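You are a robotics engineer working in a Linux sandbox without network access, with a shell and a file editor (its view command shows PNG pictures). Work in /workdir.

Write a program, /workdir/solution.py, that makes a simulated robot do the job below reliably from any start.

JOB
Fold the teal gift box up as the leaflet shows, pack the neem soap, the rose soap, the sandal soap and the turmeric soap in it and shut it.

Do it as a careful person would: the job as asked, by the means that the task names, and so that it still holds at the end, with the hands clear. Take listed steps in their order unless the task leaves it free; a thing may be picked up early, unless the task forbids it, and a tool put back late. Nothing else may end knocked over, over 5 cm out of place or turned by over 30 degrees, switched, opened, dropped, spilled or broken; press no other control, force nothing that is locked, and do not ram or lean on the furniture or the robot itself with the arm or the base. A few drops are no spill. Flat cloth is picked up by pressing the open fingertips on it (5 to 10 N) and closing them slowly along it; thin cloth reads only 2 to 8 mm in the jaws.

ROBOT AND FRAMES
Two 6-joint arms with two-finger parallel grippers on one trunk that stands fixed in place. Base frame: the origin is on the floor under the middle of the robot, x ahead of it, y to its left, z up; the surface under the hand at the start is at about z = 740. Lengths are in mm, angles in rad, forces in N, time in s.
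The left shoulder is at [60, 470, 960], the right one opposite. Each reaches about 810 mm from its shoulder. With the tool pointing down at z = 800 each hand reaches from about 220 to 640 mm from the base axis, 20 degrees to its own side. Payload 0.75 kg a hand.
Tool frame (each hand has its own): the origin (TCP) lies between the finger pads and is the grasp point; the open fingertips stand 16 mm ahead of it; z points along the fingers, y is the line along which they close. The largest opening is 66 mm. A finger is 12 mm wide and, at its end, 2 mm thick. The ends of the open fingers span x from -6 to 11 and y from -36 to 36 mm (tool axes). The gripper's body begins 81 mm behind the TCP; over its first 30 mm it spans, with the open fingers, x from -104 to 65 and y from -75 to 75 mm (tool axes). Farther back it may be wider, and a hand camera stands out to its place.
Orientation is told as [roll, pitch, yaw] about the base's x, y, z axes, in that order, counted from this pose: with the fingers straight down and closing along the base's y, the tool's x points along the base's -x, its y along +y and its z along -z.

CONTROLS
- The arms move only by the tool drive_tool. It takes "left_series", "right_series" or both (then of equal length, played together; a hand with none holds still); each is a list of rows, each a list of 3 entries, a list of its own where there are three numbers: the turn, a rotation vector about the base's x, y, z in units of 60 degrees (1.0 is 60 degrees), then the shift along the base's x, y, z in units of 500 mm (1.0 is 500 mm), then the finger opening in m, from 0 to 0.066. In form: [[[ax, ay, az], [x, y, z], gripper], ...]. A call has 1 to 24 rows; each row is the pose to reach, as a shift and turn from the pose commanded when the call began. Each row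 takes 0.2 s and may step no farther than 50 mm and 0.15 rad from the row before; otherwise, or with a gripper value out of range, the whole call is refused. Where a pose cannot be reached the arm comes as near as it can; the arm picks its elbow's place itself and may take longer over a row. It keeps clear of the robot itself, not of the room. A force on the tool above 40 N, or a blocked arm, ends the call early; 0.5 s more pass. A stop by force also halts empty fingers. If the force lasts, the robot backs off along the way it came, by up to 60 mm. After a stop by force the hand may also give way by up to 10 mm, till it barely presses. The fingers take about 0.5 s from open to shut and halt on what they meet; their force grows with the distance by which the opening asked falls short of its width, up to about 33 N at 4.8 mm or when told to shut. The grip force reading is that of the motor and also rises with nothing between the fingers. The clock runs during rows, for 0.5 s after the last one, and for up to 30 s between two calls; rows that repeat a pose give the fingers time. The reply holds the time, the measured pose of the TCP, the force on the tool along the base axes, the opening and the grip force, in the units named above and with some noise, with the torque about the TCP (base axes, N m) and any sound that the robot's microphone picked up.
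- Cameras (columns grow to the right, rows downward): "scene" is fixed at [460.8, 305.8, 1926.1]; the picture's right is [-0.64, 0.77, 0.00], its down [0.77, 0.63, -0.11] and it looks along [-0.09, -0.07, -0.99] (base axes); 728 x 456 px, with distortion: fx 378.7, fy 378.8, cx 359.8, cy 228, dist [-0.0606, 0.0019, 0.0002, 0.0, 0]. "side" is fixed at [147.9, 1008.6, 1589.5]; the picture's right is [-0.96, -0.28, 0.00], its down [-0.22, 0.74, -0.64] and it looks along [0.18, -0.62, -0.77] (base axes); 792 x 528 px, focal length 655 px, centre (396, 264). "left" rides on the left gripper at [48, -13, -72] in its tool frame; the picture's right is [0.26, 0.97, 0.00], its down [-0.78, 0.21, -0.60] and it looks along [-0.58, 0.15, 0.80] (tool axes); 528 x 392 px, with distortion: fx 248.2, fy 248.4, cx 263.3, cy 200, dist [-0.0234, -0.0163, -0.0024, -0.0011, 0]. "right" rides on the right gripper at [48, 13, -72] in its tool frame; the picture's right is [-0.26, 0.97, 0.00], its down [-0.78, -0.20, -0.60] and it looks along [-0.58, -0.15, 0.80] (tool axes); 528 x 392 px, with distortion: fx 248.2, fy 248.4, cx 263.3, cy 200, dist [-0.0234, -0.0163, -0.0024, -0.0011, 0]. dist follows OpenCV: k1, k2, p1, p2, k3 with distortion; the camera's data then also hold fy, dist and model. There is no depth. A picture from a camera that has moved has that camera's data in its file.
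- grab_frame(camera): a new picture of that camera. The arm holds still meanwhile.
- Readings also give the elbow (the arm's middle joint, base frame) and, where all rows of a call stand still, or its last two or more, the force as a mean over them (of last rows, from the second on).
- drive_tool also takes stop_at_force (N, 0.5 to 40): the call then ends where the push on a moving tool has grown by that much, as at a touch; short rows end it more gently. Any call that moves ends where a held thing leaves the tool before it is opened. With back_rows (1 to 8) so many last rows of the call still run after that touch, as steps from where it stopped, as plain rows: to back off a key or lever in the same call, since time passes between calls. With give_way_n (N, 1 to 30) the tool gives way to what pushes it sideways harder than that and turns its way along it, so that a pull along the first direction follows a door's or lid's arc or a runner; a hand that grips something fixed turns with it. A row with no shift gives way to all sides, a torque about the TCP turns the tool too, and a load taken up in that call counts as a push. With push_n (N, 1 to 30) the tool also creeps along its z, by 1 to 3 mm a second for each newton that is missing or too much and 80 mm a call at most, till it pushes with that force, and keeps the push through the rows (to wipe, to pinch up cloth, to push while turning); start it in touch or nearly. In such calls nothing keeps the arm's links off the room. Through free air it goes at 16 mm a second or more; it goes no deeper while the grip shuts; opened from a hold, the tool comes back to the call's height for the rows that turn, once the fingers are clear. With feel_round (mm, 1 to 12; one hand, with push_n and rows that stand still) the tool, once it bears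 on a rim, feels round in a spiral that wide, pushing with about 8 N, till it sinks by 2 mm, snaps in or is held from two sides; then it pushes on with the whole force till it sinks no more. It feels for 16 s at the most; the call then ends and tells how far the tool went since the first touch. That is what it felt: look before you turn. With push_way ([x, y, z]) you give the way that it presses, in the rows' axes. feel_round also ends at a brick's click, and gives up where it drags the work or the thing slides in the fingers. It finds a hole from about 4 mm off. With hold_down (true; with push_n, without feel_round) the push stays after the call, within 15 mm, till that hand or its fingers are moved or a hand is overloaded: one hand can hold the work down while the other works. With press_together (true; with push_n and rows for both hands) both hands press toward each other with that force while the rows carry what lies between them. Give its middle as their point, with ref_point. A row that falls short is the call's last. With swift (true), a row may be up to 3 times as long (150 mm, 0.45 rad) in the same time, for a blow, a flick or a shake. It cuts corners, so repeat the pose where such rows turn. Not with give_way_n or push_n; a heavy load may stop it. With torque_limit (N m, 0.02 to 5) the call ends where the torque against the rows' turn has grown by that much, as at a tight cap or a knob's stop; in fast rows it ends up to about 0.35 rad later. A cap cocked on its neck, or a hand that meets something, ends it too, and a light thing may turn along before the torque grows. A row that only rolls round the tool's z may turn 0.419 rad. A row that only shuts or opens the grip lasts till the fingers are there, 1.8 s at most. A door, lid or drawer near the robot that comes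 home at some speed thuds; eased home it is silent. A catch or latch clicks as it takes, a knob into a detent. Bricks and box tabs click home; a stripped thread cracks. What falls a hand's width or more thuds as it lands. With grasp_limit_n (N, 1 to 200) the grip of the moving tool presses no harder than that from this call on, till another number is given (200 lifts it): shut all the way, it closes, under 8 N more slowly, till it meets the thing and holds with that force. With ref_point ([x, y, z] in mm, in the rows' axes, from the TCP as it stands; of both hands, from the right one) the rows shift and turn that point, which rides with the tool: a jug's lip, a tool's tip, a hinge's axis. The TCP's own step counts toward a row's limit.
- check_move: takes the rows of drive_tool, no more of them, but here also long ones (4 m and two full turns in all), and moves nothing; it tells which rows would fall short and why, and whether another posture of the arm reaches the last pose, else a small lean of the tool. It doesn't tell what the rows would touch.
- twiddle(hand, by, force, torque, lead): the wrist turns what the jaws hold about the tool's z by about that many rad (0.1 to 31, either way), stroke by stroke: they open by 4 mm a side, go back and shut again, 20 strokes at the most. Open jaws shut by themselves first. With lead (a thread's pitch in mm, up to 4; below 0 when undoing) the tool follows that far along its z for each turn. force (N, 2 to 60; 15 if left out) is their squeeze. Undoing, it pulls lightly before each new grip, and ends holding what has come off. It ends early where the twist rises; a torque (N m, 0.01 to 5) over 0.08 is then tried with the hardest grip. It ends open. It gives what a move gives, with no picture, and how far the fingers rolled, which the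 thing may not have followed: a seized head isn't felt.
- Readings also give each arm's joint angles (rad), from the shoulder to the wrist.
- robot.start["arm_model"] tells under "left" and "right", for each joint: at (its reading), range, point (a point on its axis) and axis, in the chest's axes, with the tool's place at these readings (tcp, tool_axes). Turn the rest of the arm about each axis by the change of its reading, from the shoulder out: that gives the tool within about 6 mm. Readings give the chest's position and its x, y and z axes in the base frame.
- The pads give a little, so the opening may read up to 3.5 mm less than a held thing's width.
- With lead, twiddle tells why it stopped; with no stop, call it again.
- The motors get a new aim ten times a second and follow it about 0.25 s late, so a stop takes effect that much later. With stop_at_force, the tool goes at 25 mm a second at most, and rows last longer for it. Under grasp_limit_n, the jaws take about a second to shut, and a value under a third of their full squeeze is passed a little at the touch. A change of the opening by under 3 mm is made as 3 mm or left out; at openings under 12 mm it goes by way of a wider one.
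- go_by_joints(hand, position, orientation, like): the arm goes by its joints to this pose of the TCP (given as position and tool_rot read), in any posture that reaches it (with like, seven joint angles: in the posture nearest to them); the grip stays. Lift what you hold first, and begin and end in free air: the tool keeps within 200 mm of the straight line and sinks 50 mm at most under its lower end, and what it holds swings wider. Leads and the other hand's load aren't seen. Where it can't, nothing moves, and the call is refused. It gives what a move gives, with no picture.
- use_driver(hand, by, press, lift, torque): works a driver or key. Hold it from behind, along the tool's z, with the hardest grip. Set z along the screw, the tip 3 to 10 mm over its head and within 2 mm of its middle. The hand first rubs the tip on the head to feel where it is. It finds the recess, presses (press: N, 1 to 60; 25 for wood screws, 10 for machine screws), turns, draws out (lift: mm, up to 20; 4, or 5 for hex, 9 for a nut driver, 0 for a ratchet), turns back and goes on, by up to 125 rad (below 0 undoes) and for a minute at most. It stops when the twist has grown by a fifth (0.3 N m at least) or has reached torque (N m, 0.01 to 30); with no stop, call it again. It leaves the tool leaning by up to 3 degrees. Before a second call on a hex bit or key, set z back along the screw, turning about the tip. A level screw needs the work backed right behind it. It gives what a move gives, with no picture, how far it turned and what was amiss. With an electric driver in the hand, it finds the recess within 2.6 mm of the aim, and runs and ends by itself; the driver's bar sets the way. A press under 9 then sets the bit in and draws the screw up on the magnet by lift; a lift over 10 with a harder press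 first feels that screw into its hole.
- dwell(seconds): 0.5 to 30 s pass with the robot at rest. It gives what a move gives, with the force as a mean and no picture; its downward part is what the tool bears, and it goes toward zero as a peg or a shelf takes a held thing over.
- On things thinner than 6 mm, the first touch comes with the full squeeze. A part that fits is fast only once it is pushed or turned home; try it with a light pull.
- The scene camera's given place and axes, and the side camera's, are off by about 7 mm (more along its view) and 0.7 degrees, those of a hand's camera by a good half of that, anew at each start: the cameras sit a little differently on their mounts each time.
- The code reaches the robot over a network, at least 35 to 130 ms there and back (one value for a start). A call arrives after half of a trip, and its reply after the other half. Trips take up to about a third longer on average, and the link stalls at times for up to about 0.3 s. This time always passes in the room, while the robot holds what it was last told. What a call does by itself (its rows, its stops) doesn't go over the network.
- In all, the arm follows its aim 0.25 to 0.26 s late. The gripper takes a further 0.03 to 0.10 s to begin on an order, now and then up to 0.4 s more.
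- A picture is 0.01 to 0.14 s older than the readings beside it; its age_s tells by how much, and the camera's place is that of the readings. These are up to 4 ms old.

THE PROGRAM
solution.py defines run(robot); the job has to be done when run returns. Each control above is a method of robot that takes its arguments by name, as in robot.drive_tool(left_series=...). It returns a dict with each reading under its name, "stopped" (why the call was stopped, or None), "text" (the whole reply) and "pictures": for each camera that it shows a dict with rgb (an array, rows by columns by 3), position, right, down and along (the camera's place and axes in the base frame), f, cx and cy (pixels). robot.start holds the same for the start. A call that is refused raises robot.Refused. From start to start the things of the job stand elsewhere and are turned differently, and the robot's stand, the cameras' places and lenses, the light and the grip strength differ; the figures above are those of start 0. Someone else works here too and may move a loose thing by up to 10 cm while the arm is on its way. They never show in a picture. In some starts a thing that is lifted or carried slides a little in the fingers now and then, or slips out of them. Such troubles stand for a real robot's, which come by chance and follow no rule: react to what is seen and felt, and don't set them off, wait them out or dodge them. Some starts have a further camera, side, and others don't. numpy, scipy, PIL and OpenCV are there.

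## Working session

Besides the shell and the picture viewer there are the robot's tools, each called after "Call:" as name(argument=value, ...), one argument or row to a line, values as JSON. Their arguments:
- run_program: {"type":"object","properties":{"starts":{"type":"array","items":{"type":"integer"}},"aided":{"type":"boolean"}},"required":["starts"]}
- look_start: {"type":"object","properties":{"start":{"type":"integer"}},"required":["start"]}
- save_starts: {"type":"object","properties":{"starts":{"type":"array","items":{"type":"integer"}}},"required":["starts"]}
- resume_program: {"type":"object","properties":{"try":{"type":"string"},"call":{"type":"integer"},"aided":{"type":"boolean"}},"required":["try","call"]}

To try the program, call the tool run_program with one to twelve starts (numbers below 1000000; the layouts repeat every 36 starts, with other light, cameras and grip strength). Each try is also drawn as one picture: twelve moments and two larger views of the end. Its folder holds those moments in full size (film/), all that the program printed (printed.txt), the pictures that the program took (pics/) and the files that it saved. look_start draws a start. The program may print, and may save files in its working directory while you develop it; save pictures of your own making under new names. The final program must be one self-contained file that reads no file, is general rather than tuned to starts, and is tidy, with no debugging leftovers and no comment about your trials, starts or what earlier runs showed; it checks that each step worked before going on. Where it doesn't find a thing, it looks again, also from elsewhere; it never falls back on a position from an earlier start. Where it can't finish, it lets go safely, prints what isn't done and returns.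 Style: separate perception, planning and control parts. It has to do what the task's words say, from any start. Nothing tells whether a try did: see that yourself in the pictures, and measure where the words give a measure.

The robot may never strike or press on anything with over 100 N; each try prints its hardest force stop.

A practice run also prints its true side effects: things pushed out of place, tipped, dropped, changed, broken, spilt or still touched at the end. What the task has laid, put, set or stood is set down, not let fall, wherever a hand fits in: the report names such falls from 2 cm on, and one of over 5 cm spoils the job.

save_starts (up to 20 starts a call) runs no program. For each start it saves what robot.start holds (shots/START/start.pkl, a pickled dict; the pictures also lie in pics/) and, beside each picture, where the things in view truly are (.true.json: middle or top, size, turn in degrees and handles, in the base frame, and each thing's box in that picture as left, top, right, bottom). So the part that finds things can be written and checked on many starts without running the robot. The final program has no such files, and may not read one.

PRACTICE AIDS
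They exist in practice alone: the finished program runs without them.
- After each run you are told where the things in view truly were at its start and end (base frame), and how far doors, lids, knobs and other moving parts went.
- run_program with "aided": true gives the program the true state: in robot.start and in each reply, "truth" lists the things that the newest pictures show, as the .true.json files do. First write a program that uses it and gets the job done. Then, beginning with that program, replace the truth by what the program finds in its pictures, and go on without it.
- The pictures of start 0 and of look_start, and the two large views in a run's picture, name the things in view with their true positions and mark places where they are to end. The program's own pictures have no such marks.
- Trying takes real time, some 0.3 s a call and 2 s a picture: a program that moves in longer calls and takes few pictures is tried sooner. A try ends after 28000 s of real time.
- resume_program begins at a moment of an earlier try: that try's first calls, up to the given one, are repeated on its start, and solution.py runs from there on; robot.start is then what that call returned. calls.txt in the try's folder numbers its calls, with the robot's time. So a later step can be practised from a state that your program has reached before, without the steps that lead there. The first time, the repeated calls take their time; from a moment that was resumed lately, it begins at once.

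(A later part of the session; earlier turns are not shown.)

```bash
cd /workdir && cat src/a_geometry.py src/b_box.py
```

```text
"""Fold the teal gift box as the leaflet shows, pack the four soaps in it and shut it.

Parts: geometry, the model of the box, perception, planning, arm control, and the job itself.
Lengths are in mm, forces in N, joint angles in rad, all other angles in degrees.
"""
from collections import namedtuple

import cv2
import numpy as np
from scipy.ndimage import map_coordinates
from scipy.optimize import least_squares
from scipy.spatial.transform import Rotation


class Unfinished(Exception):
    """A step cannot be done."""


# ======================================================================================
# Geometry
# ======================================================================================

X, Y, UP = np.eye(3)
TABLE = 740.0


def vec(*values):
    return np.array(values, float)


def sin(degrees):
    return np.sin(np.radians(degrees))


def cos(degrees):
    return np.cos(np.radians(degrees))


def unit(v):
    return np.asarray(v, float) / np.linalg.norm(v)


def turn(axis, degrees):
    """Rotation matrix (or matrices) about a unit axis."""
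    x, y, z = axis
    cross = np.array([[0, -z, y], [z, 0, -x], [-y, x, 0]])
    angle = np.asarray(degrees, float)[..., None, None]
    return np.eye(3) + sin(angle) * cross + (1 - cos(angle)) * (cross @ cross)


def turn_between(a, b):
    """Rotation vector that takes the axes a to the axes b."""
    return Rotation.from_matrix(b @ a.T).as_rotvec()


def axes(z, y):
    """Tool axes with the fingers along z, closing as nearly along y as they can."""
    z = unit(z)
    y = unit(y - z * (y @ z))
    return np.array([np.cross(y, z), y, z]).T


def place(pose, points):
    """Points of a thing that lies at pose (x, y, yaw; or many such), in the base frame."""
    pose = np.asarray(pose, float)
    origin = np.concatenate([pose[..., :2], np.full(pose.shape[:-1] + (1,), TABLE)], -1)
    if np.ndim(points) == 2:
        origin = origin[..., None, :]
    return origin + np.asarray(points, float) @ np.swapaxes(turn(UP, pose[..., 2]), -1, -2)


def rectangle(length, width, z=0.0):
    return np.array([[-1, -1, 0], [1, -1, 0], [1, 1, 0], [-1, 1, 0]]) * vec(length, width, 0) / 2 + UP * z


def along_outline(corners, step):
    """Points round a polygon, at most step apart."""
    return np.concatenate([np.linspace(a, b, int(np.linalg.norm(b - a) / step) + 1, endpoint=False)
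                           for a, b in zip(corners, np.roll(corners, -1, 0))])


class Way(namedtuple('Way', 'p R gap push', defaults=[np.zeros(3)])):
    """A pose of a hand, its opening, and the force that its fingertips are to exert."""

    def shifted(self, by):
        return Way(self.p + by, self.R, self.gap)

    def backed(self, distance):
        return self.shifted(-self.R[:, 2] * distance)

    def opened(self, gap):
        return self._replace(gap=gap)

    def placed(self, pose):
        R = turn(UP, pose[2])
        return Way(place(pose, self.p), R @ self.R, self.gap, R @ self.push)


TIP = vec(4.5, 0, 16)   # middle of the fingertips' ends in the tool frame
TIP_WIDTH, TIP_THICKNESS, WIDEST = 11.0, 2.5, 66.0


def tips_at(point, R, gap, across=0.0, push=(0, 0, 0), lowest=False):
    """The way with the fingertips' end (so far across the jaws; or its lowest corner) at a point."""
    corner = -TIP_WIDTH / 2 * np.clip(R[2, 0] / 0.05, -1, 1) if lowest else 0.0
    return Way(point - R @ (TIP + vec(corner, across, 0)), R, gap, vec(*push))


# ---- Kinematics of the arms

SHOULDER = {'left': vec(60, 470, 960), 'right': vec(60, -470, 960)}
JOINT_SIGNS = {'left': vec(-1, 1, 1, -1, 1, -1), 'right': np.ones(6)}
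JOINT_LOW = vec(-3.054, -1.815, 0.035, -3.054, -1.833, -3.054)
JOINT_HIGH = vec(3.054, 1.222, 3.107, 3.054, 2.199, 3.054)
UPPER_ARM, UPPER_ARM_BEND, FOREARM, HAND = 305.85, 0.1963, 300.0, 199.7
FINGERS_DOWN = np.diag([-1.0, 1, -1])
FLANGE = np.array([[0, 0, 1.0], [0, 1, 0], [-1, 0, 0]])
PLATFORM_FRONT, PLATFORM_UNDERSIDE, PLATFORM_TOP = 183.0, 785.0, 830.0


def joint(axis, angle):
    return turn(axis, np.degrees(angle))


def chain(side, q):
    """TCP, tool axes, and a point and the direction of each joint's axis."""
    shoulder, waist = SHOULDER[side], joint(UP, q[0])
    elbow = shoulder + waist @ joint(Y, q[1] + UPPER_ARM_BEND) @ UP * UPPER_ARM
    forearm = waist @ joint(Y, q[1] + q[2] - np.pi / 2)
    wrist = elbow + forearm[:, 0] * FOREARM
    rolled = forearm @ joint(X, q[3])
    R = rolled @ joint(Y, q[4]) @ joint(X, q[5]) @ FLANGE
    points = np.array([shoulder, shoulder, elbow, wrist, wrist, wrist])
    directions = np.array([UP, waist[:, 1], waist[:, 1], forearm[:, 0], rolled[:, 1], R[:, 2]])
    return wrist + R[:, 2] * HAND, R, points, directions


def forward(side, q):
    return chain(side, q)[:2]


def inverse(side, p, R):
    """Joint angles for one pose or many; nan where the arm is too short."""
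    wrist = p - R[..., 2] * HAND - SHOULDER[side]
    out, distance = np.hypot(wrist[..., 0], wrist[..., 1]), np.linalg.norm(wrist, axis=-1)
    with np.errstate(invalid='ignore'):
        at_shoulder = np.arccos((UPPER_ARM ** 2 + distance ** 2 - FOREARM ** 2) / (2 * UPPER_ARM * distance))
        at_elbow = np.arccos((UPPER_ARM ** 2 + FOREARM ** 2 - distance ** 2) / (2 * UPPER_ARM * FOREARM))
    q0 = np.arctan2(wrist[..., 1], wrist[..., 0])
    q1 = np.arctan2(out, wrist[..., 2]) - at_shoulder - UPPER_ARM_BEND
    q2 = np.pi - at_elbow + UPPER_ARM_BEND
    M = np.swapaxes(joint(UP, q0) @ joint(Y, q1 + q2 - np.pi / 2), -1, -2) @ R @ FLANGE.T
    return np.stack([q0, q1, q2, np.arctan2(M[..., 1, 0], -M[..., 2, 0]), np.arccos(np.clip(M[..., 0, 0], -1, 1)),
                     np.arctan2(M[..., 0, 1], M[..., 0, 2])], -1)


def joint_margin(q):
    return np.nan_to_num(np.minimum(q - JOINT_LOW, JOINT_HIGH - q).min(-1), nan=-1.0)


def block(xs, ys, zs):
    return np.array([[x, y, z] for x in xs for y in ys for z in zs], float)


# Rail, two cameras and wrist of a gripper, in its tool frame.
HAND_BLOCKS = [block((-37, 25), (-75, 75), (-103, -72)), block((25, 62), (-28, 28), (-93, -73)),
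               block((-114, -37), (-22, 22), (-145, -96)), block((-35, 35), (-40, 40), (-230, -103))]


def hand_points(gap):
    fingers = [block((-half, half), (-gap / 2 - thick, gap / 2 + thick), [z]) for z, half, thick in ((-20, 17, 17), (-50, 27, 26))]
    return np.concatenate(HAND_BLOCKS + fingers)


# ======================================================================================
# The box: u (x) points from the base to the lid, v (y) to the left, z up from the table
# ======================================================================================

CARD = 2.8
Panel = namedtuple('Panel', 'parent hinge outward outline')   # as it lies in the flat blank


def cut_blank():
    def flat(points):
        return np.array([[u, v, CARD / 2] for u, v in points])

    def both_halves(points):
        return flat(points + [(u, -v) for u, v in reversed(points)])

    def across(parent, u, half):
        return Panel(parent, vec(u, 0, CARD / 2), X * np.sign(u), both_halves(half))

    panels = {
        'base': Panel(None, None, None, both_halves([(-66.5, 101.5), (66.4, 101.5)])),
        'front wall': across('base', -66.5, [(-66.5, 101.5), (-115.2, 101.5)]),
        'wall top': across('front wall', -115.2, [(-115.2, 99.3), (-121.7, 99.3)]),
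        'inner wall': across('wall top', -121.7, [(-121.7, 99.3), (-167, 96.5), (-167, 73), (-170.2, 71),
                                                  (-170.2, 41), (-167, 39)]),
        'back wall': across('base', 66.4, [(66.4, 101.5), (114.4, 101.5)]),
        'lid': across('back wall', 114.4, [(114.4, 97.2), (237.5, 97.2)]),
        'flap': across('lid', 237.5, [(237.5, 92), (276.5, 81)]),
    }
    for name, s in (('left', 1), ('right', -1)):
        def beside(parent, hinge, outward, points):
            return Panel(parent, vec(hinge[0], s * hinge[1], CARD / 2), outward, flat([(u, s * v) for u, v in points]))

        panels[name + ' side'] = beside('base', (0, 101.5), s * Y,
                                        [(-63.5, 101.5), (-63.5, 149.7), (63, 149.7), (63, 101.5)])
        panels[name + ' front ear'] = beside(name + ' side', (-63.5, 126), -X,
                                             [(-63.5, 104.5), (-122, 104.5), (-122, 138), (-104, 148), (-63.5, 148)])
        panels[name + ' back ear'] = beside(name + ' side', (63, 126), X,
                                            [(63, 104.5), (118, 104.5), (118, 138), (100, 148), (63, 148)])
        panels[name + ' wing'] = beside('lid', (188, 97.2), s * Y, [(120.5, 97.2), (125, 112.5), (140, 126),
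                                                                    (163, 137.5), (214, 137.5), (229.5, 97.2)])
    return panels


PANELS = cut_blank()
CREASES = [name for name in PANELS if name != 'base']
SOAP = vec(70, 40, 21)
TRAY, TRAY_FLOOR = vec(190, 220, 14), 4.0


def panel_frames(angles):
    """For each panel, (R, t) that take its points from the flat blank to their folded place."""
    frames = {'base': (np.eye(3), np.zeros(3))}
    for name in CREASES:
        panel = PANELS[name]
        R, t = frames[panel.parent]
        fold = turn(np.cross(panel.outward, UP), angles[name])
        frames[name] = R @ fold, t + R @ (panel.hinge - fold @ panel.hinge)
    return frames


def footprint(angles):
    """Points along the edges of all panels."""
    return np.concatenate([along_outline(PANELS[name].outline, 40) @ R.T + t
                           for name, (R, t) in panel_frames(angles).items()])


def depth(name):
    """How far a panel reaches from its crease."""
    panel = PANELS[name]
    return 45.3 if name == 'inner wall' else ((panel.outline - panel.hinge) @ panel.outward).max()
```

```bash
cd /workdir && cat src/d_plan.py
```

```text
# ======================================================================================
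# Planning: the hands' ways in the frame of the box, and where box and tray should lie
# ======================================================================================

class Lever:
    """Folds a panel that lies on the table with one hand: one finger (the heel) presses the card
    behind the crease, and the hand tips over it while the other (the toe) pushes the panel."""
    PRESS, TILT = 17.0, 45.0

    def __init__(self, name, along, flip):
        panel = PANELS[name]
        self.outward, self.flip = panel.outward, flip
        self.axis = np.cross(panel.outward, UP)
        setback = 6.5 if name == 'inner wall' else 0.0   # it bends at the far side of the wall's top
        self.hinge = panel.hinge * (1, 1, 0) + self.axis * along - panel.outward * setback
        self.depth = depth(name) + setback
        self.close = 9.0 if setback else 12.0

    def way(self, behind, tilt, gap, height=None):
        """The heel so far behind the crease: pressing, or at a height over the card."""
        R = turn(self.axis, tilt) @ axes(-UP, self.flip * self.outward)
        heel = self.hinge - self.outward * (behind + TIP_THICKNESS) + UP * (CARD + (-0.5 if height is None else height))
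        return tips_at(heel, R, gap, -self.flip * (gap / 2 + TIP_THICKNESS), -UP * self.PRESS * (height is None))

    def keys(self):
        return [self.way(self.close, tilt, gap) for tilt, gap in ((0, WIDEST), (25, 60), (47, 50))] + [self.way(38, self.TILT, 10)]

    def gap(self, behind, tilt, angle):
        """The opening at which the toe has the panel at an angle."""
        e, ahead = behind + TIP_THICKNESS, angle - tilt
        on_edge = (e * cos(tilt) + self.depth * cos(ahead) + CARD / 2 * sin(ahead) - TIP_THICKNESS
                   - 0.098 * (self.depth * sin(ahead) - e * sin(tilt)))
        if ahead <= 70:
            return on_edge
        return max(on_edge, (e * sin(angle) + CARD / 2 * (1 - cos(angle))) / sin(ahead) - TIP_THICKNESS)

    def carried_to(self, behind, tilt, start, share=1.0):
        """The panel's angle where its edge stays on one spot of the toe."""
        height = self.depth * sin(start) + share * (behind + TIP_THICKNESS) * sin(tilt)
        return tilt + np.degrees(np.arcsin(min(height / self.depth, sin(75))))

    def prising(self, behind, first_tilt, width):
        """Lifts the edge of a flat panel, which is squeezed between the fingers at this width."""
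        actual = width - self.depth + 1
        return [self.way(behind, tilt, width + self.gap(actual, tilt, self.carried_to(actual, tilt, 0))
                         - self.gap(actual, 0, 0)).opened(20)
                for tilt in np.r_[first_tilt + vec(0.7, 1.7, 3), np.linspace(5, 47, 15)]]

    def bending(self, behind, start, goal):
        """Takes a panel whose edge is off the table as far towards the goal as one stroke can."""
        goal = min(goal, 88 + self.TILT + np.degrees(np.arcsin(behind * cos(self.TILT) / self.depth)))
        stroke = [(tilt, min(self.carried_to(behind, tilt, start - 2, 0.85), goal))
                  for tilt in np.linspace(0, self.TILT, 10)]
        if stroke[-1][1] - self.TILT > 40:
            stroke += [(self.TILT, angle) for angle in np.linspace(stroke[-1][1], goal, 6)[1:]]
        return [self.way(behind, tilt, self.gap(behind, tilt, angle)) for tilt, angle in stroke]


def grip_on(name, angles, u, v, approach, flip, gap=0.0):
    """The way that pinches a panel at (u, v), the fingers pointing along approach, as in the flat blank."""
    R, t = panel_frames(angles)[name]
    return tips_at(R @ vec(u, v, CARD / 2) + t, R @ axes(approach, flip * UP), gap)


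APPROACH = 40.0


def with_approach(ways):
    return [ways[0].backed(APPROACH), *ways]


def sign(name):
    return 1 if name.startswith('left') else -1


def ear_ways(name, angles, flip, stops):
    s, panel = sign(name), PANELS[name]
    u = panel.hinge[0] + panel.outward[0] * 37
    return [grip_on(name, {**angles, name: stop}, u, s * 126, -s * Y, flip) for stop in stops]


def holding_way(u, v, lean, flip):
    """Shut fingers press the card down, the hand leaning so far towards the lid."""
    return tips_at(vec(u, v, CARD - 0.5), axes(vec(-sin(lean), 0, -cos(lean)), flip * X), 0, push=-16 * UP, lowest=True)


def wall_raising_ways(angles, flip):
    """Lifts the front wall by the inner wall, which stands on it, and eases it half way back."""
    start, top = angles['front wall'], 52.0

    def way(wall, hand):
        bent = {**angles, 'front wall': wall, 'inner wall': angles['inner wall'] + hand - (wall - start)}
        return grip_on('inner wall', bent, -144.7, 0, X, flip)

    hand = min(0.6 * (top - start), 115 - start - angles['wall top'] - angles['inner wall'])
    return ([way(start + (top - start) * t, hand * t) for t in np.linspace(0, 1, 9)],
            [way(wall, hand) for wall in np.linspace(top, 0.45 * top, 5)[1:]])


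class Roller:
    """Open jaws astride the front wall: the outer finger stands it up, the inner one tucks the inner wall in."""
    TILT = 38.0

    def __init__(self, flip):
        self.flip = flip

    def way(self, inward, height, tilt, gap):
        """The outer fingertip so far inward of the front wall's crease, and so high."""
        R = axes(vec(sin(tilt), 0, -cos(tilt)), -self.flip * X)
        return tips_at(PANELS['front wall'].hinge + vec(inward, 0, height), R, gap, self.flip * gap / 2)

    def behind_wall(self, wall):
        return self.way(-56 * cos(wall) - 10, max(4, 40 * sin(wall) - 10), 12, WIDEST)

    def standing(self, wall):
        arc = [self.way(-40 * cos(a) - 1.4, 40 * sin(a) - 1.4 * cos(a), 25, WIDEST) for a in np.linspace(wall + 8, 90, 8)]
        return ([self.behind_wall(wall).shifted(X * 16)] + arc
                + [self.way(1, 40, 25, WIDEST), self.way(1, 40, self.TILT, WIDEST)])

    def astride(self, inward, height, tilt):
        """The inner fingertip at a place, and the outer finger on the upright front wall."""
        gap = (inward + 1) / cos(tilt) if tilt > 0 else (inward + 1) * cos(tilt) - (48.7 - height) * sin(tilt)
        return self.way(inward - gap * cos(tilt), height - gap * sin(tilt), tilt, gap)

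    def tucking(self):
        """The inner fingertip goes round the inner wall's crease."""
        ways = []
        for angle in (-35, -15, 0, 15, 30, 45, 58, 68):
            inward, height = 7.5 + 39 * cos(angle), 48.5 - 39 * sin(angle)
            ways.append(self.astride(inward, height, max(-10, np.degrees(np.arctan2(height - 40, inward)))))
        return ways

    def keys(self):
        return [self.behind_wall(18), self.way(1, 40, self.TILT, WIDEST), self.way(1, 14, 0, 8)]


# Where the soaps go (u, v), and how far off their middle they are held so that the fingers miss the ears.
SOAP_PLACES = [(-16, 41, 0), (-16, -41, 0), (34, 41, -15), (34, -41, 15)]
SOAP_GRIP_DEPTH = 12.0


def soap_way(point, yaw, flip, gap):
    """Fingers down across a soap whose underside's middle is at the point, its length along yaw."""
    return tips_at(point + UP * (SOAP[2] - SOAP_GRIP_DEPTH), axes(-UP, flip * turn(UP, yaw) @ Y), gap)


def lid_raising_ways(angles, flip):
    """Lifts lid and back wall by the flap, and eases them back."""
    start, top, rest = vec(angles['back wall'], angles['lid'], 0), vec(86, 10, 25), vec(52, 3, 25)
    ways = [grip_on('flap', {**angles, 'back wall': wall, 'lid': lid, 'flap': 90 + lean - wall - lid}, 254, 0, -X, flip)
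            for wall, lid, lean in np.r_[np.linspace(start, top, 12), np.linspace(top, rest, 5)[1:]]]
    return ways[:12], ways[12:]


def funnel_way(flip):
    """Fingertips that hold the box down by its front wall, sloping so that the flap slides down them into the box."""
    return tips_at(vec(-62.5, 0, 51), axes(unit(X - UP), flip * Y), 0, push=-10 * UP, lowest=True)


def lid_pushing_way(wall, lid, flip, off=0.0):
    """Fingertips on (or so far off) the outside of the lid."""
    R, t = panel_frames({**dict.fromkeys(CREASES, 0.0), 'back wall': wall, 'lid': lid})['lid']
    lean = np.interp(wall + lid, (135, 180), (45, 25))
    hand = axes(vec(-sin(lean), 0, -cos(lean)), flip * Y)
    corner = TIP_WIDTH / 2 * abs(hand[:, 0] @ R[:, 2])
    return tips_at(R @ vec(210, 0, -off - corner) + t, hand, 50)


def lid_closing_ways(angles, flip):
    """Up to where the flap is well inside the front wall."""
    start = vec(angles['back wall'], angles['lid'])
    stops = np.r_[np.linspace(start, (90, 20), 6), np.linspace((90, 20), (90, 81), 11)[1:]]
    return [lid_pushing_way(*start, flip, 35)] + [lid_pushing_way(wall, lid, flip) for wall, lid in stops]


Option = namedtuple('Option', 'side ways choice farthest', defaults=[900.0])   # one manner of doing a step


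def outside(points, pose, size):
    """How far points lie outside a rectangle at a pose (or at many, one to each row of points)."""
    pose = np.asarray(pose, float)
    local = (points - place(pose, np.zeros((1, 3)))) @ turn(UP, pose[..., 2])
    return (np.abs(local[..., :2]) - size[:2] / 2).max(-1)


class Planner:
    """Judges steps by the joint travel and the room that they leave to spare, and finds places for them."""
    ENOUGH, AMPLE = 0.09, 0.22

    def __init__(self, room):
        self.room = room

    def off_stand(self, points):
        return np.maximum(self.room.stand[0] - points[..., 0], self.room.stand[1] - points[..., 1])

    def on_table(self, points):
        return np.minimum(points[..., 0] - self.room.near, points[..., 1] - self.room.right)

    def comfort(self, option, poses):
        poses = np.atleast_2d(poses)
        worst, roll = np.full(len(poses), 1.0), None
        for way in option.ways:
            p, R = place(poses, way.p), turn(UP, poses[:, 2]) @ way.R
            q = inverse(option.side, p, R)
            hand = p[:, None] + hand_points(max(way.gap, 30)) @ np.swapaxes(R, 1, 2)
            off_platform = np.maximum(hand[..., 0] - PLATFORM_FRONT, hand[..., 2] - PLATFORM_TOP)
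            spare = [np.minimum(off_platform, self.off_stand(hand)).min(1) + 3,
                     option.farthest - np.linalg.norm((p - SHOULDER[option.side])[:, :2], axis=1)]
            if way.push.any():
                spare.append(self.on_table(p) - way.gap / 2)
            worst = np.minimum.reduce([worst, joint_margin(q), np.nan_to_num(q[:, 4] - 0.22), np.min(spare, 0) / 120])
            if roll is not None:   # the wrist cannot pass the end of its roll
                worst[np.abs(q[:, 5] - roll) > np.pi] = -1
            roll = q[:, 5]
        return worst

    def choose(self, options, pose):
        """The easiest of the options with the box where it is, or None."""
        ease = [self.comfort(option, pose)[0] for option in options]
        return options[int(np.argmax(ease))] if max(ease) >= self.ENOUGH else None

    def clearance(self, poses, angles, trays):
        """Of the box at these poses, from trays, leaflet, the robot's platform and the table's edges."""
        poses, edges = np.atleast_2d(poses), footprint(angles)
        points = place(poses, edges)
        high = points[:, edges[:, 2] > PLATFORM_UNDERSIDE - TABLE - 8, 0]
        spare = [self.off_stand(points).min(1) - 10, self.on_table(poses) - 50,
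                 high.min(1, initial=999) - PLATFORM_FRONT]
        return np.min(spare + [outside(points, tray, TRAY).min(1) for tray in trays], 0)

    def box_place(self, steps, angles, trays, usual, turnable=True):
        """A pose near the usual one at which each step has an easy option, and nothing is in the way."""
        yaws = usual[2] + (np.arange(-40, 41, 5) if turnable else np.zeros(1))
        poses = block(np.arange(270, 461, 10), np.arange(-110, 331, 10), yaws)
        clear = self.clearance(poses, angles, trays)
        keep = clear >= min(12, clear.max())
        poses, clear = poses[keep], clear[keep]
        ease = np.min([np.max([self.comfort(option, poses) for option in options], 0) for options in steps], 0)
        away = np.linalg.norm((poses - usual) * (1, 1, 3), axis=1)
        return poses[np.argmax(1500 * np.minimum(ease, self.AMPLE) + 3 * np.minimum(clear, 25) - away)]

    def carrying(self, box, goal, trays):
        """A grip on a standing wall, and the poses through which it takes the box towards the goal."""
        angles, grips = box.angles, []
        for flip in (1, -1):
            for wall in ('left side', 'right side'):
                if angles[wall] > 55:
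                    grips += [grip_on(wall, angles, u, sign(wall) * 127.5, -sign(wall) * Y, flip) for u in (-32, 0, 32)]
        t = np.linspace(0, 1, 13)
        early, late = np.minimum(2 * t, 1), np.maximum(2 * t - 1, 0)
        paths = [box.pose + (goal - box.pose) * np.c_[shift, shift, spin]
                 for shift, spin in ((t, t), (early, t), (t, late), (t, early), (late, t))]
        path = max(paths, key=lambda poses: min(8, self.clearance(poses[1:], angles, trays).min()))
        options = [Option(side, [grip, grip.backed(APPROACH)], None) for side in SHOULDER for grip in grips]
        ease = np.array([np.minimum.accumulate(self.comfort(option, path)) for option in options])
        for option, row in zip(options, ease):   # the wrist cannot pass the end of its roll on the way
            ways = [option.ways[0].placed(pose) for pose in path]
            roll = inverse(option.side, np.array([w.p for w in ways]), np.array([w.R for w in ways]))[:, 5]
            row[1:][np.cumsum(np.abs(np.diff(roll)) > 2) > 0] = -1
        count = int((ease.max(0) >= 0.05).sum())
        if count < 2:
            raise Unfinished('no hand can move the box')
        return options[int(np.argmax(ease[:, count - 1]))], path[:count]

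    def tray_places(self, tray, boxes):
        """Places to which the right hand can slide the tray, and their clearance from boxes (pose, angles)."""
        poses = block(np.arange(310, 721, 10), np.arange(-480, 0, 10), [tray[2]])
        poses = poses[(self.on_table(poses) >= 70) & (np.linalg.norm(poses[:, :2] - SHOULDER['right'][:2], axis=1) < 690)]
        points = np.concatenate([place(pose, footprint(angles)) for pose, angles in boxes])
        return poses, outside(points, poses, TRAY).min(1)


def tray_way(pose, yaw_of_hand):
    """Shut fingers press on the middle of the tray, leaning outwards as far as the reach demands."""
    outward = (vec(*pose[:2], 0) - SHOULDER['right']) * (1, 1, 0)
    lean = np.interp(np.linalg.norm(outward), (540, 690), (0, 36))
    R = axes(unit(outward) * sin(lean) - UP * cos(lean), turn(UP, yaw_of_hand) @ Y)
    return tips_at(vec(*pose[:2], TABLE + TRAY_FLOOR - 0.5), R, 0, push=-8 * UP, lowest=True)
```

```bash
cd /workdir && cat src/e_control.py src/z_dev.py src/y_true.py
```

```text
# ======================================================================================
# Arm control
# ======================================================================================

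class Link:
    """The robot and its latest readings."""

    def __init__(self, robot):
        self.robot, self.readings = robot, robot.start

    def wait(self, seconds):
        self.readings = self.robot.dwell(seconds=seconds)

    def drive(self, side, rows, **options):
        self.readings = self.robot.drive_tool(**{side + '_series': rows}, **options)
        return self.readings


class Blocked(Exception):
    """A hand has met something hard, or cannot go where it is sent."""


class Arm:
    """One arm, commanded in true coordinates, ahead of its joints' play, sag and give."""
    PLAY = vec(3, 16, 8, 2, 4.5, 3.5) / 1000        # rad
    SAG = vec(0, 3.2, 1.1, 8, 3, 0) / 1000          # rad per N m of its own weight
    STIFFNESS = vec(105, 245, 280, 30, 80, 12)      # N m per rad
    State = namedtuple('State', 'q heading gap push')

    def __init__(self, link, side):
        self.link, self.side = link, side
        self.offsets, self.shift = np.zeros(6), np.zeros(3)   # true less read: joints, and place
        self.state = self.State(self.joints(), np.zeros(6), min(WIDEST, self.width()), np.zeros(3))
        self.relax()

    def width(self):
        return self.link.readings[self.side + '_width']

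    def grip_force(self):
        return self.link.readings[self.side + '_grip_force']

    def joints(self):
        """Joint readings, worked back from the tool's pose, which is told more finely."""
        readings = self.link.readings
        R = Rotation.from_euler('xyz', readings[self.side + '_tool_rot']).as_matrix() @ FINGERS_DOWN
        fine = inverse(self.side, vec(*readings[self.side + '_position']), R)
        coarse = np.delete(readings[self.side + '_joint angles'], 2) * JOINT_SIGNS[self.side]
        return fine if np.abs(fine - coarse).max() < 0.05 else coarse

    def pose_at(self, q):
        p, R = forward(self.side, q + self.offsets)
        return p + self.shift, R

    def measured(self):
        return Way(*self.pose_at(self.joints()), self.width())

    def aim(self):
        return Way(*self.pose_at(self.state.q), self.state.gap, self.state.push)

    def solve(self, way):
        q = inverse(self.side, way.p - self.shift, way.R) - self.offsets
        if joint_margin(q) < 0.01:
            raise Blocked('out of reach')
        return q

    def command(self, state):
        p, R, points, directions = chain(self.side, state.q)
        masses = ((0.8, points[1:3].mean(0), 2), (0.75, points[2:4].mean(0), 3), (1.0, points[3] + R[:, 2] * 85, 6))

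        def torques(force, at):
            return (directions * np.cross((at - points) / 1000, force)).sum(1)

        weight = sum(torques(-9.81 * mass * UP, at) * (np.arange(6) < borne_by) for mass, at, borne_by in masses)
        return (state.q - self.SAG * weight + self.PLAY * state.heading
                + torques(state.push, p + R @ TIP) / self.STIFFNESS)

    def relax(self):
        """Take the present pose for the one that was aimed at."""
        self.state = self.state._replace(q=self.joints(), push=np.zeros(3))
        self.commanded = self.command(self.state)

    def play(self, steps, **options):
        """Send steps of (joints, opening, push) as rows; go on where only the grip has lost touch."""
        while steps:
            rows, states = self.rows(steps)
            reply = self.link.drive(self.side, rows, **options)
            if not reply['stopped'] and 'out of reach' not in reply['text']:
                self.commanded, self.state, count = states[-1]
                steps = steps[count:]
                continue
            self.state = self.state._replace(gap=min(WIDEST, self.width()))
            self.relax()
            if 'left the tool' not in (reply['stopped'] or ''):
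                raise Blocked(reply['stopped'] or 'out of reach')
            apart = [np.abs(q - self.state.q).sum() for q, _, _ in steps[:states[-1][2]]]
            steps = steps[int(np.argmin(apart)):]

    def rows(self, steps):
        """The rows of one call, and after each the command, the state and how many steps are done."""
        origin, start = forward(self.side, self.commanded)
        rows, states, state, last = [], [], self.state, self.commanded
        for count, (q, gap, push) in enumerate(steps, 1):
            state = self.State(q, np.clip(state.heading + (q - state.q) / 0.0015, -1, 1), gap, push)
            command = self.command(state)
            (p0, R0), (p1, R1) = forward(self.side, last), forward(self.side, command)
            parts = int(max(np.linalg.norm(p1 - p0) / 46, np.linalg.norm(turn_between(R0, R1)) / 0.14)) + 1
            if rows and len(rows) + parts > 24:
                break
            for part in np.linspace(last, command, parts + 1)[1:]:
                p, R = forward(self.side, part)
                rows.append([(turn_between(start, R) / (np.pi / 3)).tolist(), ((p - origin) / 500).tolist(),
                             float(np.clip(gap, 0, WIDEST)) / 1000])
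            last = command
            states.append((command, state, count))
        return rows, states

    def follow(self, ways, step=30.0, spin=0.11, jaw=100.0, **options):
        """Go straight from way to way, by at most so many mm, rad and mm of opening a row."""
        steps, a = [], self.aim()
        for b in ways:
            rotation = turn_between(a.R, b.R)
            count = int(max(np.linalg.norm(b.p - a.p) / step, np.linalg.norm(rotation) / spin,
                            abs(b.gap - a.gap) / jaw, np.linalg.norm(b.push - a.push) / 8)) + 1
            for t in np.linspace(0, 1, count + 1)[1:]:
                way = Way(a.p + (b.p - a.p) * t, Rotation.from_rotvec(rotation * t).as_matrix() @ a.R, 0)
                steps.append((self.solve(way), a.gap + (b.gap - a.gap) * t, a.push + (b.push - a.push) * t))
            a = b
        self.play(steps, **options)

    def reach(self, way, tolerance=0.7, tries=2):
        """Go to a way through free air, and mend what is left of the error."""
        for _ in range(tries):
            self.relax()
            self.follow([way])
            if np.linalg.norm(self.measured().p - way.p) < tolerance:
                break

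    def travel(self, way, height):
        """Rise, and swing by the joints to above a way, with the fingertips so high over the table."""
        def above(w):
            """Joints on the way up from w, drawing in where the arm is too short."""
            top = max(w.p[2], TABLE + height + TIP[2])
            inward = unit((SHOULDER[self.side] - w.p) * (1, 1, 0))
            for z in np.linspace(w.p[2], top, int((top - w.p[2]) / 35) + 2)[1:]:
                spots = vec(*w.p[:2], z) - self.shift + np.arange(0, 200, 5)[:, None] * inward
                joints = inverse(self.side, spots, w.R) - self.offsets
                if joint_margin(joints).max() > 0.02:
                    yield joints[np.argmax(joint_margin(joints) > 0.02)]

        self.relax()
        rise, fall = [self.state.q, *above(self.aim())], [self.solve(way), *above(way)]
        count = int((np.abs(fall[-1] - rise[-1]) / vec(0.08, 0.08, 0.08, 0.13, 0.13, 0.13)).max()) + 1
        self.play([(q, self.state.gap, np.zeros(3)) for q in rise[1:]]
                  + [(q, way.gap, np.zeros(3)) for q in np.linspace(rise[-1], fall[-1], count + 1)[1:]])

    def pinch(self, force):
        self.follow([self.aim().opened(0)] * 3, jaw=8, grasp_limit_n=force)

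    def let_go(self, gap=26.0, distance=APPROACH):
        way = self.aim().shifted(0).opened(gap)
        self.follow([way, way, way.backed(distance)], jaw=12)

    def press(self, way, height):
        """Come down on the way's point and bear on it with its push."""
        self.travel(way.shifted(0), height)
        self.reach(way.shifted(UP * 4.5))
        self.follow([way.shifted(UP * 0.5), way], step=3)

    def lift(self, by=70.0):
        way = self.aim()
        self.follow([way.shifted(UP * 3), way.shifted(UP * by)])

    def park(self):
        s = 1 if self.side == 'left' else -1
        self.travel(Way(vec(250, s * 480, 1010), FINGERS_DOWN, self.state.gap), 200)


# ---- development only
import os, pickle, types
np.set_printoptions(linewidth=220, suppress=True, precision=0)
Room = namedtuple('Room', 'near right stand')
MOCK = lambda r: type(r).__name__ == 'Mock'
NAMES = {n: 'teal gift box ' + n.replace('wing', 'lid wing').replace('flap', 'lid flap') for n in CREASES}
def trace(*a): print(*[round(float(x), 1) if isinstance(x, (float, np.floating)) else x for x in a])
class Counting:
    def __init__(s, robot): s.robot, s.n, s.start, s.verbose, s.F = robot, 0, robot.start, 0, 0
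    def __getattr__(s, name):
        def call(**kw):
            r = getattr(s.robot, name)(**kw); s.n += 1
            if name == 'drive_tool':
                t = [l for l in r['text'].split('\n') if any(w in l.lower() for w in ('click', 'thud', 'sound', 'crack', 'reach'))]
                if getattr(s, 'verbose', 0) == 1 and r['stopped']: print('  stop', s.n, [k for k in kw if 'series' in k], s.F, r['left_force'], r['right_force'])
                s.F = r['left_force'], r['right_force']
                if t or (r['stopped'] and 'left the tool' not in r['stopped']): print('  !!', s.n, (r['stopped'] or '')[:90], t)
            return r
        return call
def truth(link, cam='scene'):
    return {t['name']: t for t in link.robot.grab_frame(camera=cam)['truth']}
def peek(job, tag, arm=None):
    th = truth(job.link); o = ''
    for cam in getattr(job, 'also', ()): th.update(truth(job.link, cam))
    b = th.get('teal gift box', {})
    if arm: o = f"err {turn(UP, -job.box.pose[2]) @ (arm.measured().p - arm.aim().p)} w {arm.width()}/{arm.state.gap:.0f} grip {arm.grip_force()} F {turn(UP, -job.box.pose[2]) @ job.link.readings[arm.side + '_force']}"
    now = {n: th[f]['now'] for n, f in NAMES.items() if f in th}; seen = job.__dict__.setdefault('shown', {})
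    print(job.link.robot.n, tag, o, '|', *[int(v) for v in b.get('centre', [])], b.get('yaw', -90) + 90, ' '.join(''.join(w[0] for w in n.split()) + f'={v:.0f}' for n, v in now.items() if abs(v - seen.get(n, 0)) > 0.9))
    seen.update({n: v for n, v in now.items() if abs(v - seen.get(n, 0)) > 0.9})
class Stop(Exception): pass
def stop(): raise Stop
def keep(job, name):
    arms = {k: {f: tuple(v) if f == 'state' else v for f, v in a.__dict__.items() if f != 'link'} for k, a in job.arms.items()}
    pickle.dump((job.link.robot.n, arms, job.box.pose, job.box.angles, job.eyes.tray, job.home, tuple(job.planner.room), job.parked), open(name + '.pkl', 'wb')); print('KEPT', name, job.link.robot.n)
def restore(job, path):
    job.link.robot.n, arms, job.box.pose, job.box.angles, job.eyes.tray, job.home, room, job.parked = pickle.load(open(f'/workdir/runs/{path}.pkl', 'rb'))
    job.planner = Planner(Room(*room))
    for k, d in arms.items(): job.arms[k].__dict__.update(d); job.arms[k].state = Arm.State(*d['state'])
    if MOCK(job.link.robot.robot): job.link.robot.robot.restore(job)
def anew(job, n):
    """After restore, at a later call of the same try."""
    job.link.robot.n = n; job.parked = set()
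    for a in job.arms.values():
        a.state = a.state._replace(gap=min(WIDEST, a.width()), heading=np.zeros(6)); a.relax()
    job.eyes.look()
class Eyes:
    """True state instead of perception."""
    def __init__(s, link, arms):
        s.link, s.arms = link, arms; s.box = types.SimpleNamespace(pose=vec(0, 0, 0), angles=dict.fromkeys(CREASES, 0.0))
        arms['left'].offsets, arms['right'].offsets = vec(-0.2, 4.6, -10.7, -13.8, -2.5, -27) / 1000, vec(7.3, 4.8, -4.3, -32.9, 12.7, 14) / 1000
        arms['left'].shift, arms['right'].shift = vec(0, 0, 0.5), vec(0, 0, 0.3)
    def look(s, side=None, name=None):
        if MOCK(s.link.robot.robot): return s.link.robot.robot.look(s, name)
        s.th = th = truth(s.link)
        if side and ('teal gift box' not in th or (name and NAMES[name] not in th)): th.update(truth(s.link, side))
        s.box.angles.update({n: th[f]['now'] for n, f in NAMES.items() if f in th})
        if 'teal gift box' in th: b = th['teal gift box']; s.box.pose = vec(*b['centre'][:2], (b['yaw'] + 180) % 360 - 90)
        if 'guest soap tray' in th: t = th['guest soap tray']; s.tray = vec(*t['centre'][:2], t['yaw'])
    def look_at_tray(s): s.look()
    def survey(s):
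        s.look(); x, y, _ = s.box.pose; return Room(x - 165, y - 560, (x + 130, y + 230))
    def loose_soaps(s):
        s.look()
        if MOCK(s.link.robot.robot): return [s.tray + (45, 50, 0)]
        return [vec(*t['centre'][:2], t['yaw']) for n, t in s.th.items() if n.endswith(' soap') and outside(vec(*t['centre'])[None], s.box.pose, vec(133, 203))[0] > 0]
```

```bash
cd /workdir && cat src/f_job.py
```

```text
# ======================================================================================
# The job
# ======================================================================================

FLIPS = (1, -1)
EARS = {'right': ('right front ear', 'left front ear'), 'left': ('right back ear', 'left back ear')}
OTHER = {'left': 'right', 'right': 'left'}
# Poses of the box that suit the stages of the work.
FOR_RIGHT_SIDE, FOR_FRONT, FOR_SOAPS = vec(355, -25, 25), vec(345, -30, 95), vec(335, -10, 85)
FOR_RIGHT_WING, FOR_LEFT_WING, FOR_LID = vec(340, -10, 112), vec(345, -5, 72), vec(330, 60, 75)


class Job:
    def __init__(self, robot):
        self.link = Link(robot)
        self.arms = {side: Arm(self.link, side) for side in SHOULDER}
        self.eyes = Eyes(self.link, self.arms)
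        self.box = self.eyes.box
        self.parked = set()

    # ---- Getting ready for a step

    def take(self, side, alone=True):
        """The arm for a step; the other one gets out of its way."""
        if alone:
            self.park(OTHER[side])
        self.parked.discard(side)
        return self.arms[side]

    def park(self, *sides):
        for side in sides:
            if side not in self.parked:
                self.arms[side].park()
                self.parked.add(side)

    def placed(self, ways):
        return [way.placed(self.box.pose) for way in ways]

    def trays(self):
        return [self.eyes.tray]

    def ready(self, steps, usual, angles=None, also_clear_of=()):
        """An option for each of the steps; the box is moved first where that is needed."""
        angles = {**self.box.angles, **(angles or {})}
        trays = self.trays() + list(also_clear_of)
        for attempt in range(4):
            chosen = [self.planner.choose(options, self.box.pose) for options in steps]
            if None not in chosen and self.planner.clearance(self.box.pose, angles, trays)[0] > (4, 0, 0, -5)[attempt]:
                return chosen
            if max(self.box.angles['left side'], self.box.angles['right side']) > 55:
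                self.carry(self.planner.box_place(steps, angles, trays, usual))
            else:
                self.slide(self.planner.box_place(steps, angles, trays, self.box.pose, turnable=False))
        raise Unfinished('the box cannot be brought within reach')

    def slide(self, goal):
        """Drags the flat blank under a pressing finger."""
        options = [Option(side, [holding_way(u, v, 0, flip)], None)
                   for side in SHOULDER for flip in FLIPS for u, v in ((40, 50), (40, -50), (150, 50), (150, -50))]
        option = max(options, key=lambda o: self.planner.comfort(o, [self.box.pose, goal]).min())
        arm, way = self.take(option.side), option.ways[0]._replace(push=-6 * UP)
        arm.press(way.placed(self.box.pose), 60)
        arm.follow([way.placed(goal)], step=12)
        arm.lift()
        self.box.pose = goal
        self.eyes.look(option.side)

    def carry(self, goal):
        """Moves the box over the table by one of its sides."""
        option, path = self.planner.carrying(self.box, goal, self.trays())
        arm = self.take(option.side)
        self.grip(arm, option.ways[0], 25)
        arm.follow([option.ways[0].placed(pose) for pose in path], step=15, spin=0.07)
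        arm.let_go()
        self.box.pose = path[-1]
        self.eyes.look(option.side)
        trace('carried', option.side, goal, self.box.pose)

    def grip(self, arm, way, force, gap=30):
        way = way.placed(self.box.pose).opened(gap)
        arm.travel(way.backed(APPROACH), 70)
        arm.reach(way)
        arm.pinch(force)

    def slide_tray(self, goal, via=()):
        arm, here = self.take('right'), self.eyes.tray
        yaw = np.degrees(np.arctan2(*(here[:2] - SHOULDER['right'][:2])[::-1]))
        arm.press(tray_way(here, yaw), 80)
        stops = [here, *via, goal]
        arm.follow([tray_way(pose, yaw) for a, b in zip(stops, stops[1:]) for pose in np.linspace(a, b, 6)[1:]], step=12)
        arm.lift()
        self.eyes.tray = goal
        self.eyes.look_at_tray()
        trace('tray', goal, self.eyes.tray)

    # ---- The steps

    def look_round(self):
        self.park('left', 'right')
        self.planner = Planner(self.eyes.survey())
        self.home = self.eyes.tray.copy()

    def make_room(self):
        flat, sides_up = dict.fromkeys(CREASES, 0.0), {**dict.fromkeys(CREASES, 0.0), 'left side': 90, 'right side': 90}
        boxes = [(FOR_RIGHT_SIDE, flat)] + [(pose, sides_up) for pose in np.linspace(FOR_RIGHT_SIDE, FOR_FRONT, 6)]
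        poses, clear = self.planner.tray_places(self.eyes.tray, boxes)
        goal = poses[np.argmax(20 * np.minimum(clear, 35) - np.linalg.norm(poses - self.eyes.tray, axis=1))]
        self.slide_tray(goal, [vec(self.eyes.tray[0], *goal[1:])])

    def angle(self, name):
        return self.box.angles[name] + (self.box.angles['wall top'] if name == 'inner wall' else 0)

    def fold(self, name, side, usual, least, beyond=160):
        """Creases a panel beyond upright, till it stands at the least angle by itself."""
        reach = {'side': 35, 'wall': 15, 'wing': 12, 'flap': 40}[name[-4:]]
        levers = [Lever(name, along, flip) for along in (-reach, 0, reach) for flip in FLIPS]
        options = [Option(side, lever.keys(), lever, 500) for lever in levers]
        for _ in range(10):
            trace(name, self.angle(name), self.box.pose)
            if self.angle(name) >= least:
                return
            lever = self.ready([options], usual, {name: 90})[0].choice
            arm = self.take(side)
            try:
                if self.angle(name) < 11:
                    self.prise(arm, lever, self.angle(name))
                else:
                    self.bend(arm, lever, self.angle(name), beyond)
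            except Blocked as why:
                trace('blocked', why)
                arm.let_go(WIDEST)
            self.eyes.look(side, name)
        raise Unfinished(f'the {name} does not stay up')

    def land(self, arm, lever, behind, tilt, gap):
        arm.press(lever.way(behind, tilt, gap).placed(self.box.pose), 65)

    def leave(self, arm, lever, behind, tilt):
        """Frees the panel while the heel still holds the card, and draws back."""
        arm.state = arm.state._replace(gap=arm.width())
        arm.follow(self.placed([lever.way(behind, tilt, WIDEST)]), jaw=8)
        arm.follow(self.placed([lever.way(behind, tilt, WIDEST, 3), lever.way(behind, tilt, WIDEST, 25),
                                lever.way(behind, 15, WIDEST, 60)]), step=20)

    def prise(self, arm, lever, angle):
        behind, tilt = lever.close, -3 if angle < 2.5 else 0
        gap = lever.depth + behind + 4
        self.land(arm, lever, behind, tilt, gap)
        arm.follow(self.placed([lever.way(behind, tilt, gap - 4.5).opened(20)]), grasp_limit_n=11)
        self.link.wait(0.5)
        trace('  closed', arm.width() - lever.depth)
        if arm.width() < lever.depth + behind - 11:   # the toe has slipped over the edge
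            return self.leave(arm, lever, behind, 0)
        arm.follow(self.placed(lever.prising(behind, tilt, arm.width())))
        self.link.wait(4)
        peek(self, '  tilted', arm)
        self.leave(arm, lever, behind, 47)

    def bend(self, arm, lever, angle, goal):
        behind = min(0.78 * lever.depth, WIDEST - 5 - lever.depth * cos(angle))
        self.land(arm, lever, behind, 0, WIDEST - 1)
        arm.follow(self.placed(lever.bending(behind, angle, goal)), jaw=4, grasp_limit_n=16)
        self.link.wait(4)
        peek(self, '  bent')
        self.leave(arm, lever, behind, lever.TILT)

    def fold_sides(self):
        self.fold('left side', 'left', self.box.pose, 82)
        self.fold('right side', 'right', FOR_RIGHT_SIDE, 82)

    def ear_options(self, name, side):
        stops = np.linspace(np.clip(self.box.angles[name], -12, 0), 152, 5)
        return [Option(side, with_approach(ear_ways(name, self.box.angles, flip, stops)), flip) for flip in FLIPS]

    def holding_options(self, side, u, lean):
        return [Option(side, [holding_way(u, v, lean, flip)], None) for flip in FLIPS for v in ((0,) if 0 < u < 60 else (-30, 0, 30))]

    def hold(self, option):
        arm = self.take(option.side, alone=False)
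        arm.press(option.ways[0].placed(self.box.pose), 80)
        return arm

    def fold_ears(self):
        steps = {side: [self.ear_options(name, side) for name in names] for side, names in EARS.items()}
        holds = {'right': self.holding_options('left', 185, 20), 'left': self.holding_options('right', -145, -25)}
        self.ready([*steps['right'], *steps['left'], *holds.values()], FOR_FRONT)
        for side, names in EARS.items():
            for _ in range(3):
                todo = [name for name in names if self.box.angles[name] < 76]
                if not todo:
                    break
                hold, *options = self.ready([holds[side]] + [self.ear_options(name, side) for name in todo], FOR_FRONT)
                self.park(side)
                holder = self.hold(hold)
                for name, option in zip(todo, options):
                    self.fold_ear(self.take(side, alone=False), name, option.choice)
                holder.lift()
            else:
                raise Unfinished('the ears do not stay in')

    def fold_ear(self, arm, name, flip):
        def ways(start, end):
            return ear_ways(name, self.box.angles, flip, np.linspace(start, end, int(abs(end - start) / 8) + 2))

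        start = max(-12, self.box.angles[name])
        self.grip(arm, ways(start, 152)[0], 25, 38)
        arm.follow(self.placed(ways(start, 152)[1:]), spin=0.145)
        self.link.wait(3)
        arm.follow(self.placed(ways(152, 92)[1:]), spin=0.145)
        arm.let_go()
        self.eyes.look(arm.side, name)
        trace(name, self.box.angles[name], self.box.angles[PANELS[name].parent], self.box.pose)

    def front_is_locked(self):
        return self.box.angles['front wall'] > 80 and self.angle('inner wall') > 165

    def fold_front(self):
        self.fold('inner wall', 'right', FOR_FRONT, 55, 115)
        for _ in range(4):
            hold, raising, rolling = self.ready([
                self.holding_options('left', 48, 45),
                [Option('right', with_approach(wall_raising_ways(self.box.angles, flip)[0][::4]), flip) for flip in FLIPS],
                [Option('right', Roller(flip).keys(), Roller(flip)) for flip in FLIPS]], FOR_FRONT)
            self.park('right')
            holder, arm = self.hold(hold), self.take('right', alone=False)
            try:
                if self.box.angles['front wall'] < 14:
                    self.raise_wall(arm, raising.choice)
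                self.roll_in(arm, rolling.choice)
            except Blocked as why:
                trace('blocked', why)
                arm.let_go(WIDEST)
            self.park('right')
            holder.lift()
            self.eyes.look('left', 'inner wall')
            peek(self, 'front')
            if self.front_is_locked():
                return
            stop()
        raise Unfinished('the inner wall does not lock')

    def raise_wall(self, arm, flip):
        up, back = wall_raising_ways(self.box.angles, flip)
        self.grip(arm, up[0], 20)
        arm.follow(self.placed(up[1:]))
        self.link.wait(2)
        arm.follow(self.placed(back))
        arm.let_go()
        self.eyes.look(arm.side, 'front wall')
        peek(self, 'raised'); keep(self, 'raised')

    def roll_in(self, arm, roller):
        wall = self.box.angles['front wall']
        start = roller.behind_wall(wall).placed(self.box.pose)
        arm.travel(start, 100)
        arm.reach(start)
        arm.follow(self.placed(roller.standing(wall)), step=10)
        self.also = ['left']
        peek(self, 'standing', arm)
        ways = self.placed(roller.tucking())
        for part in (ways[:2], ways[2:4], ways[4:6], ways[6:]):
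            arm.follow(part, jaw=3, step=4, spin=0.06, grasp_limit_n=200)
            peek(self, 'tuck', arm)
        keep(self, 'tucked')
        arm.follow(self.placed([roller.astride(10, 11, -10).opened(0)] * 3))
        peek(self, 'pinched', arm)
        for tilt in (-5, 0, 5):
            arm.follow(self.placed([roller.astride(9, 13, tilt).opened(0)]), spin=0.04)
            peek(self, f'rock {tilt}', arm)
        arm.relax()
        arm.let_go(30, 60)
        peek(self, 'free', arm); stop()

    def pack_soaps(self):
        places = [[Option('right', [soap_way(vec(u, v + off, CARD), 90, flip, 44)], flip) for flip in FLIPS]
                  for u, v, off in SOAP_PLACES]
        poses, clear = self.planner.tray_places(self.eyes.tray, [(FOR_SOAPS, self.box.angles)])
        near = np.linalg.norm(poses[:, :2] - SHOULDER['right'][:2], axis=1) < 490
        goal = poses[near][np.argmax((20 * np.minimum(clear, 25) - np.linalg.norm(poses - self.eyes.tray, axis=1))[near])]
        chosen = self.ready(places, FOR_SOAPS, also_clear_of=[goal])
        if np.linalg.norm(goal - self.eyes.tray) > 25:
            self.slide_tray(goal)
        for (u, v, off), option in zip(SOAP_PLACES, chosen):
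            self.pack_soap(self.eyes.loose_soaps()[0], option.ways[0], off)

    def pack_soap(self, soap, down, off):
        arm, down = self.take('right'), down.placed(self.box.pose)
        length_in_hand = np.sign((turn(UP, self.box.pose[2]) @ Y) @ down.R[:, 0])
        picks = [soap_way(soap[:3] * (1, 1, 0) + UP * (TABLE + TRAY_FLOOR), soap[2], flip, 56) for flip in FLIPS]
        pick = min(picks, key=lambda way: abs(inverse('right', way.p, way.R)[5]))
        pick = Way(pick.p + pick.R[:, 0] * off * length_in_hand, pick.R, pick.gap)
        arm.travel(pick, 60)
        arm.reach(pick)
        arm.pinch(14)
        trace('soap', arm.width())
        arm.travel(down.opened(0), 72)
        arm.reach(down.shifted(UP * 25).opened(0))
        arm.follow([down.opened(0)], step=10)
        peek(self, 'down', arm)
        arm.follow([down.opened(45)] * 2 + [down.opened(45).backed(60)])
        trace(*[(n[:4], turn(UP, -self.box.pose[2]) @ (vec(*t['centre']) - place(self.box.pose, 0 * X)), t['yaw'], t['tilt']) for n, t in truth(self.link, 'right').items() if n.endswith('soap')])

    def fold_lid_edges(self):
        self.fold('right wing', 'left', FOR_RIGHT_WING, 80)
        self.fold('left wing', 'left', FOR_LEFT_WING, 80)
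        self.fold('flap', 'left', FOR_LEFT_WING, 84)

    def shut_lid(self):
        funnel, raising, closing = self.ready([
            [Option('right', [funnel_way(flip)], flip) for flip in FLIPS],
            [Option('left', with_approach(lid_raising_ways(self.box.angles, flip)[0]), flip) for flip in FLIPS],
            [Option('left', lid_closing_ways({'back wall': 50, 'lid': 3}, flip), flip) for flip in FLIPS]], FOR_LID)
        self.park('left')
        holder, arm = self.hold(funnel), self.take('left', alone=False)
        peek(self, 'held', holder); self.link.robot.verbose = 1
        up, back = lid_raising_ways(self.box.angles, raising.choice)
        self.grip(arm, up[0], 20)
        arm.follow(self.placed(up[1:]), step=20)
        self.link.wait(3)
        peek(self, 'lid up', arm)
        arm.follow(self.placed(back), step=20)
        arm.let_go(40)
        self.eyes.look('left', 'lid')
        peek(self, 'lid rests', holder)
        keep(self, 'lidup')
        self.close_lid(arm, holder, closing.choice)

    def close_lid(self, arm, holder, flip):
        ways = self.placed(lid_closing_ways(self.box.angles, flip))
        arm.travel(ways[0].backed(40), 220)
        arm.reach(ways[0])
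        self.also = ['right']
        for part in (ways[1:7], ways[7:10], ways[10:12], ways[12:14], ways[14:16], ways[16:]):
            arm.follow(part, step=8)
            peek(self, 'closing', arm)
        holder.follow([holder.aim().shifted(UP * 2), holder.aim().shifted(UP * 2).backed(50)])
        for push in (0, 8, 16):
            arm.follow(self.placed([lid_pushing_way(90, 90, flip)._replace(push=-push * UP)]), step=3)
            peek(self, 'pressed', arm)
        self.link.wait(5)
        arm.lift()
        peek(self, 'shut')
```

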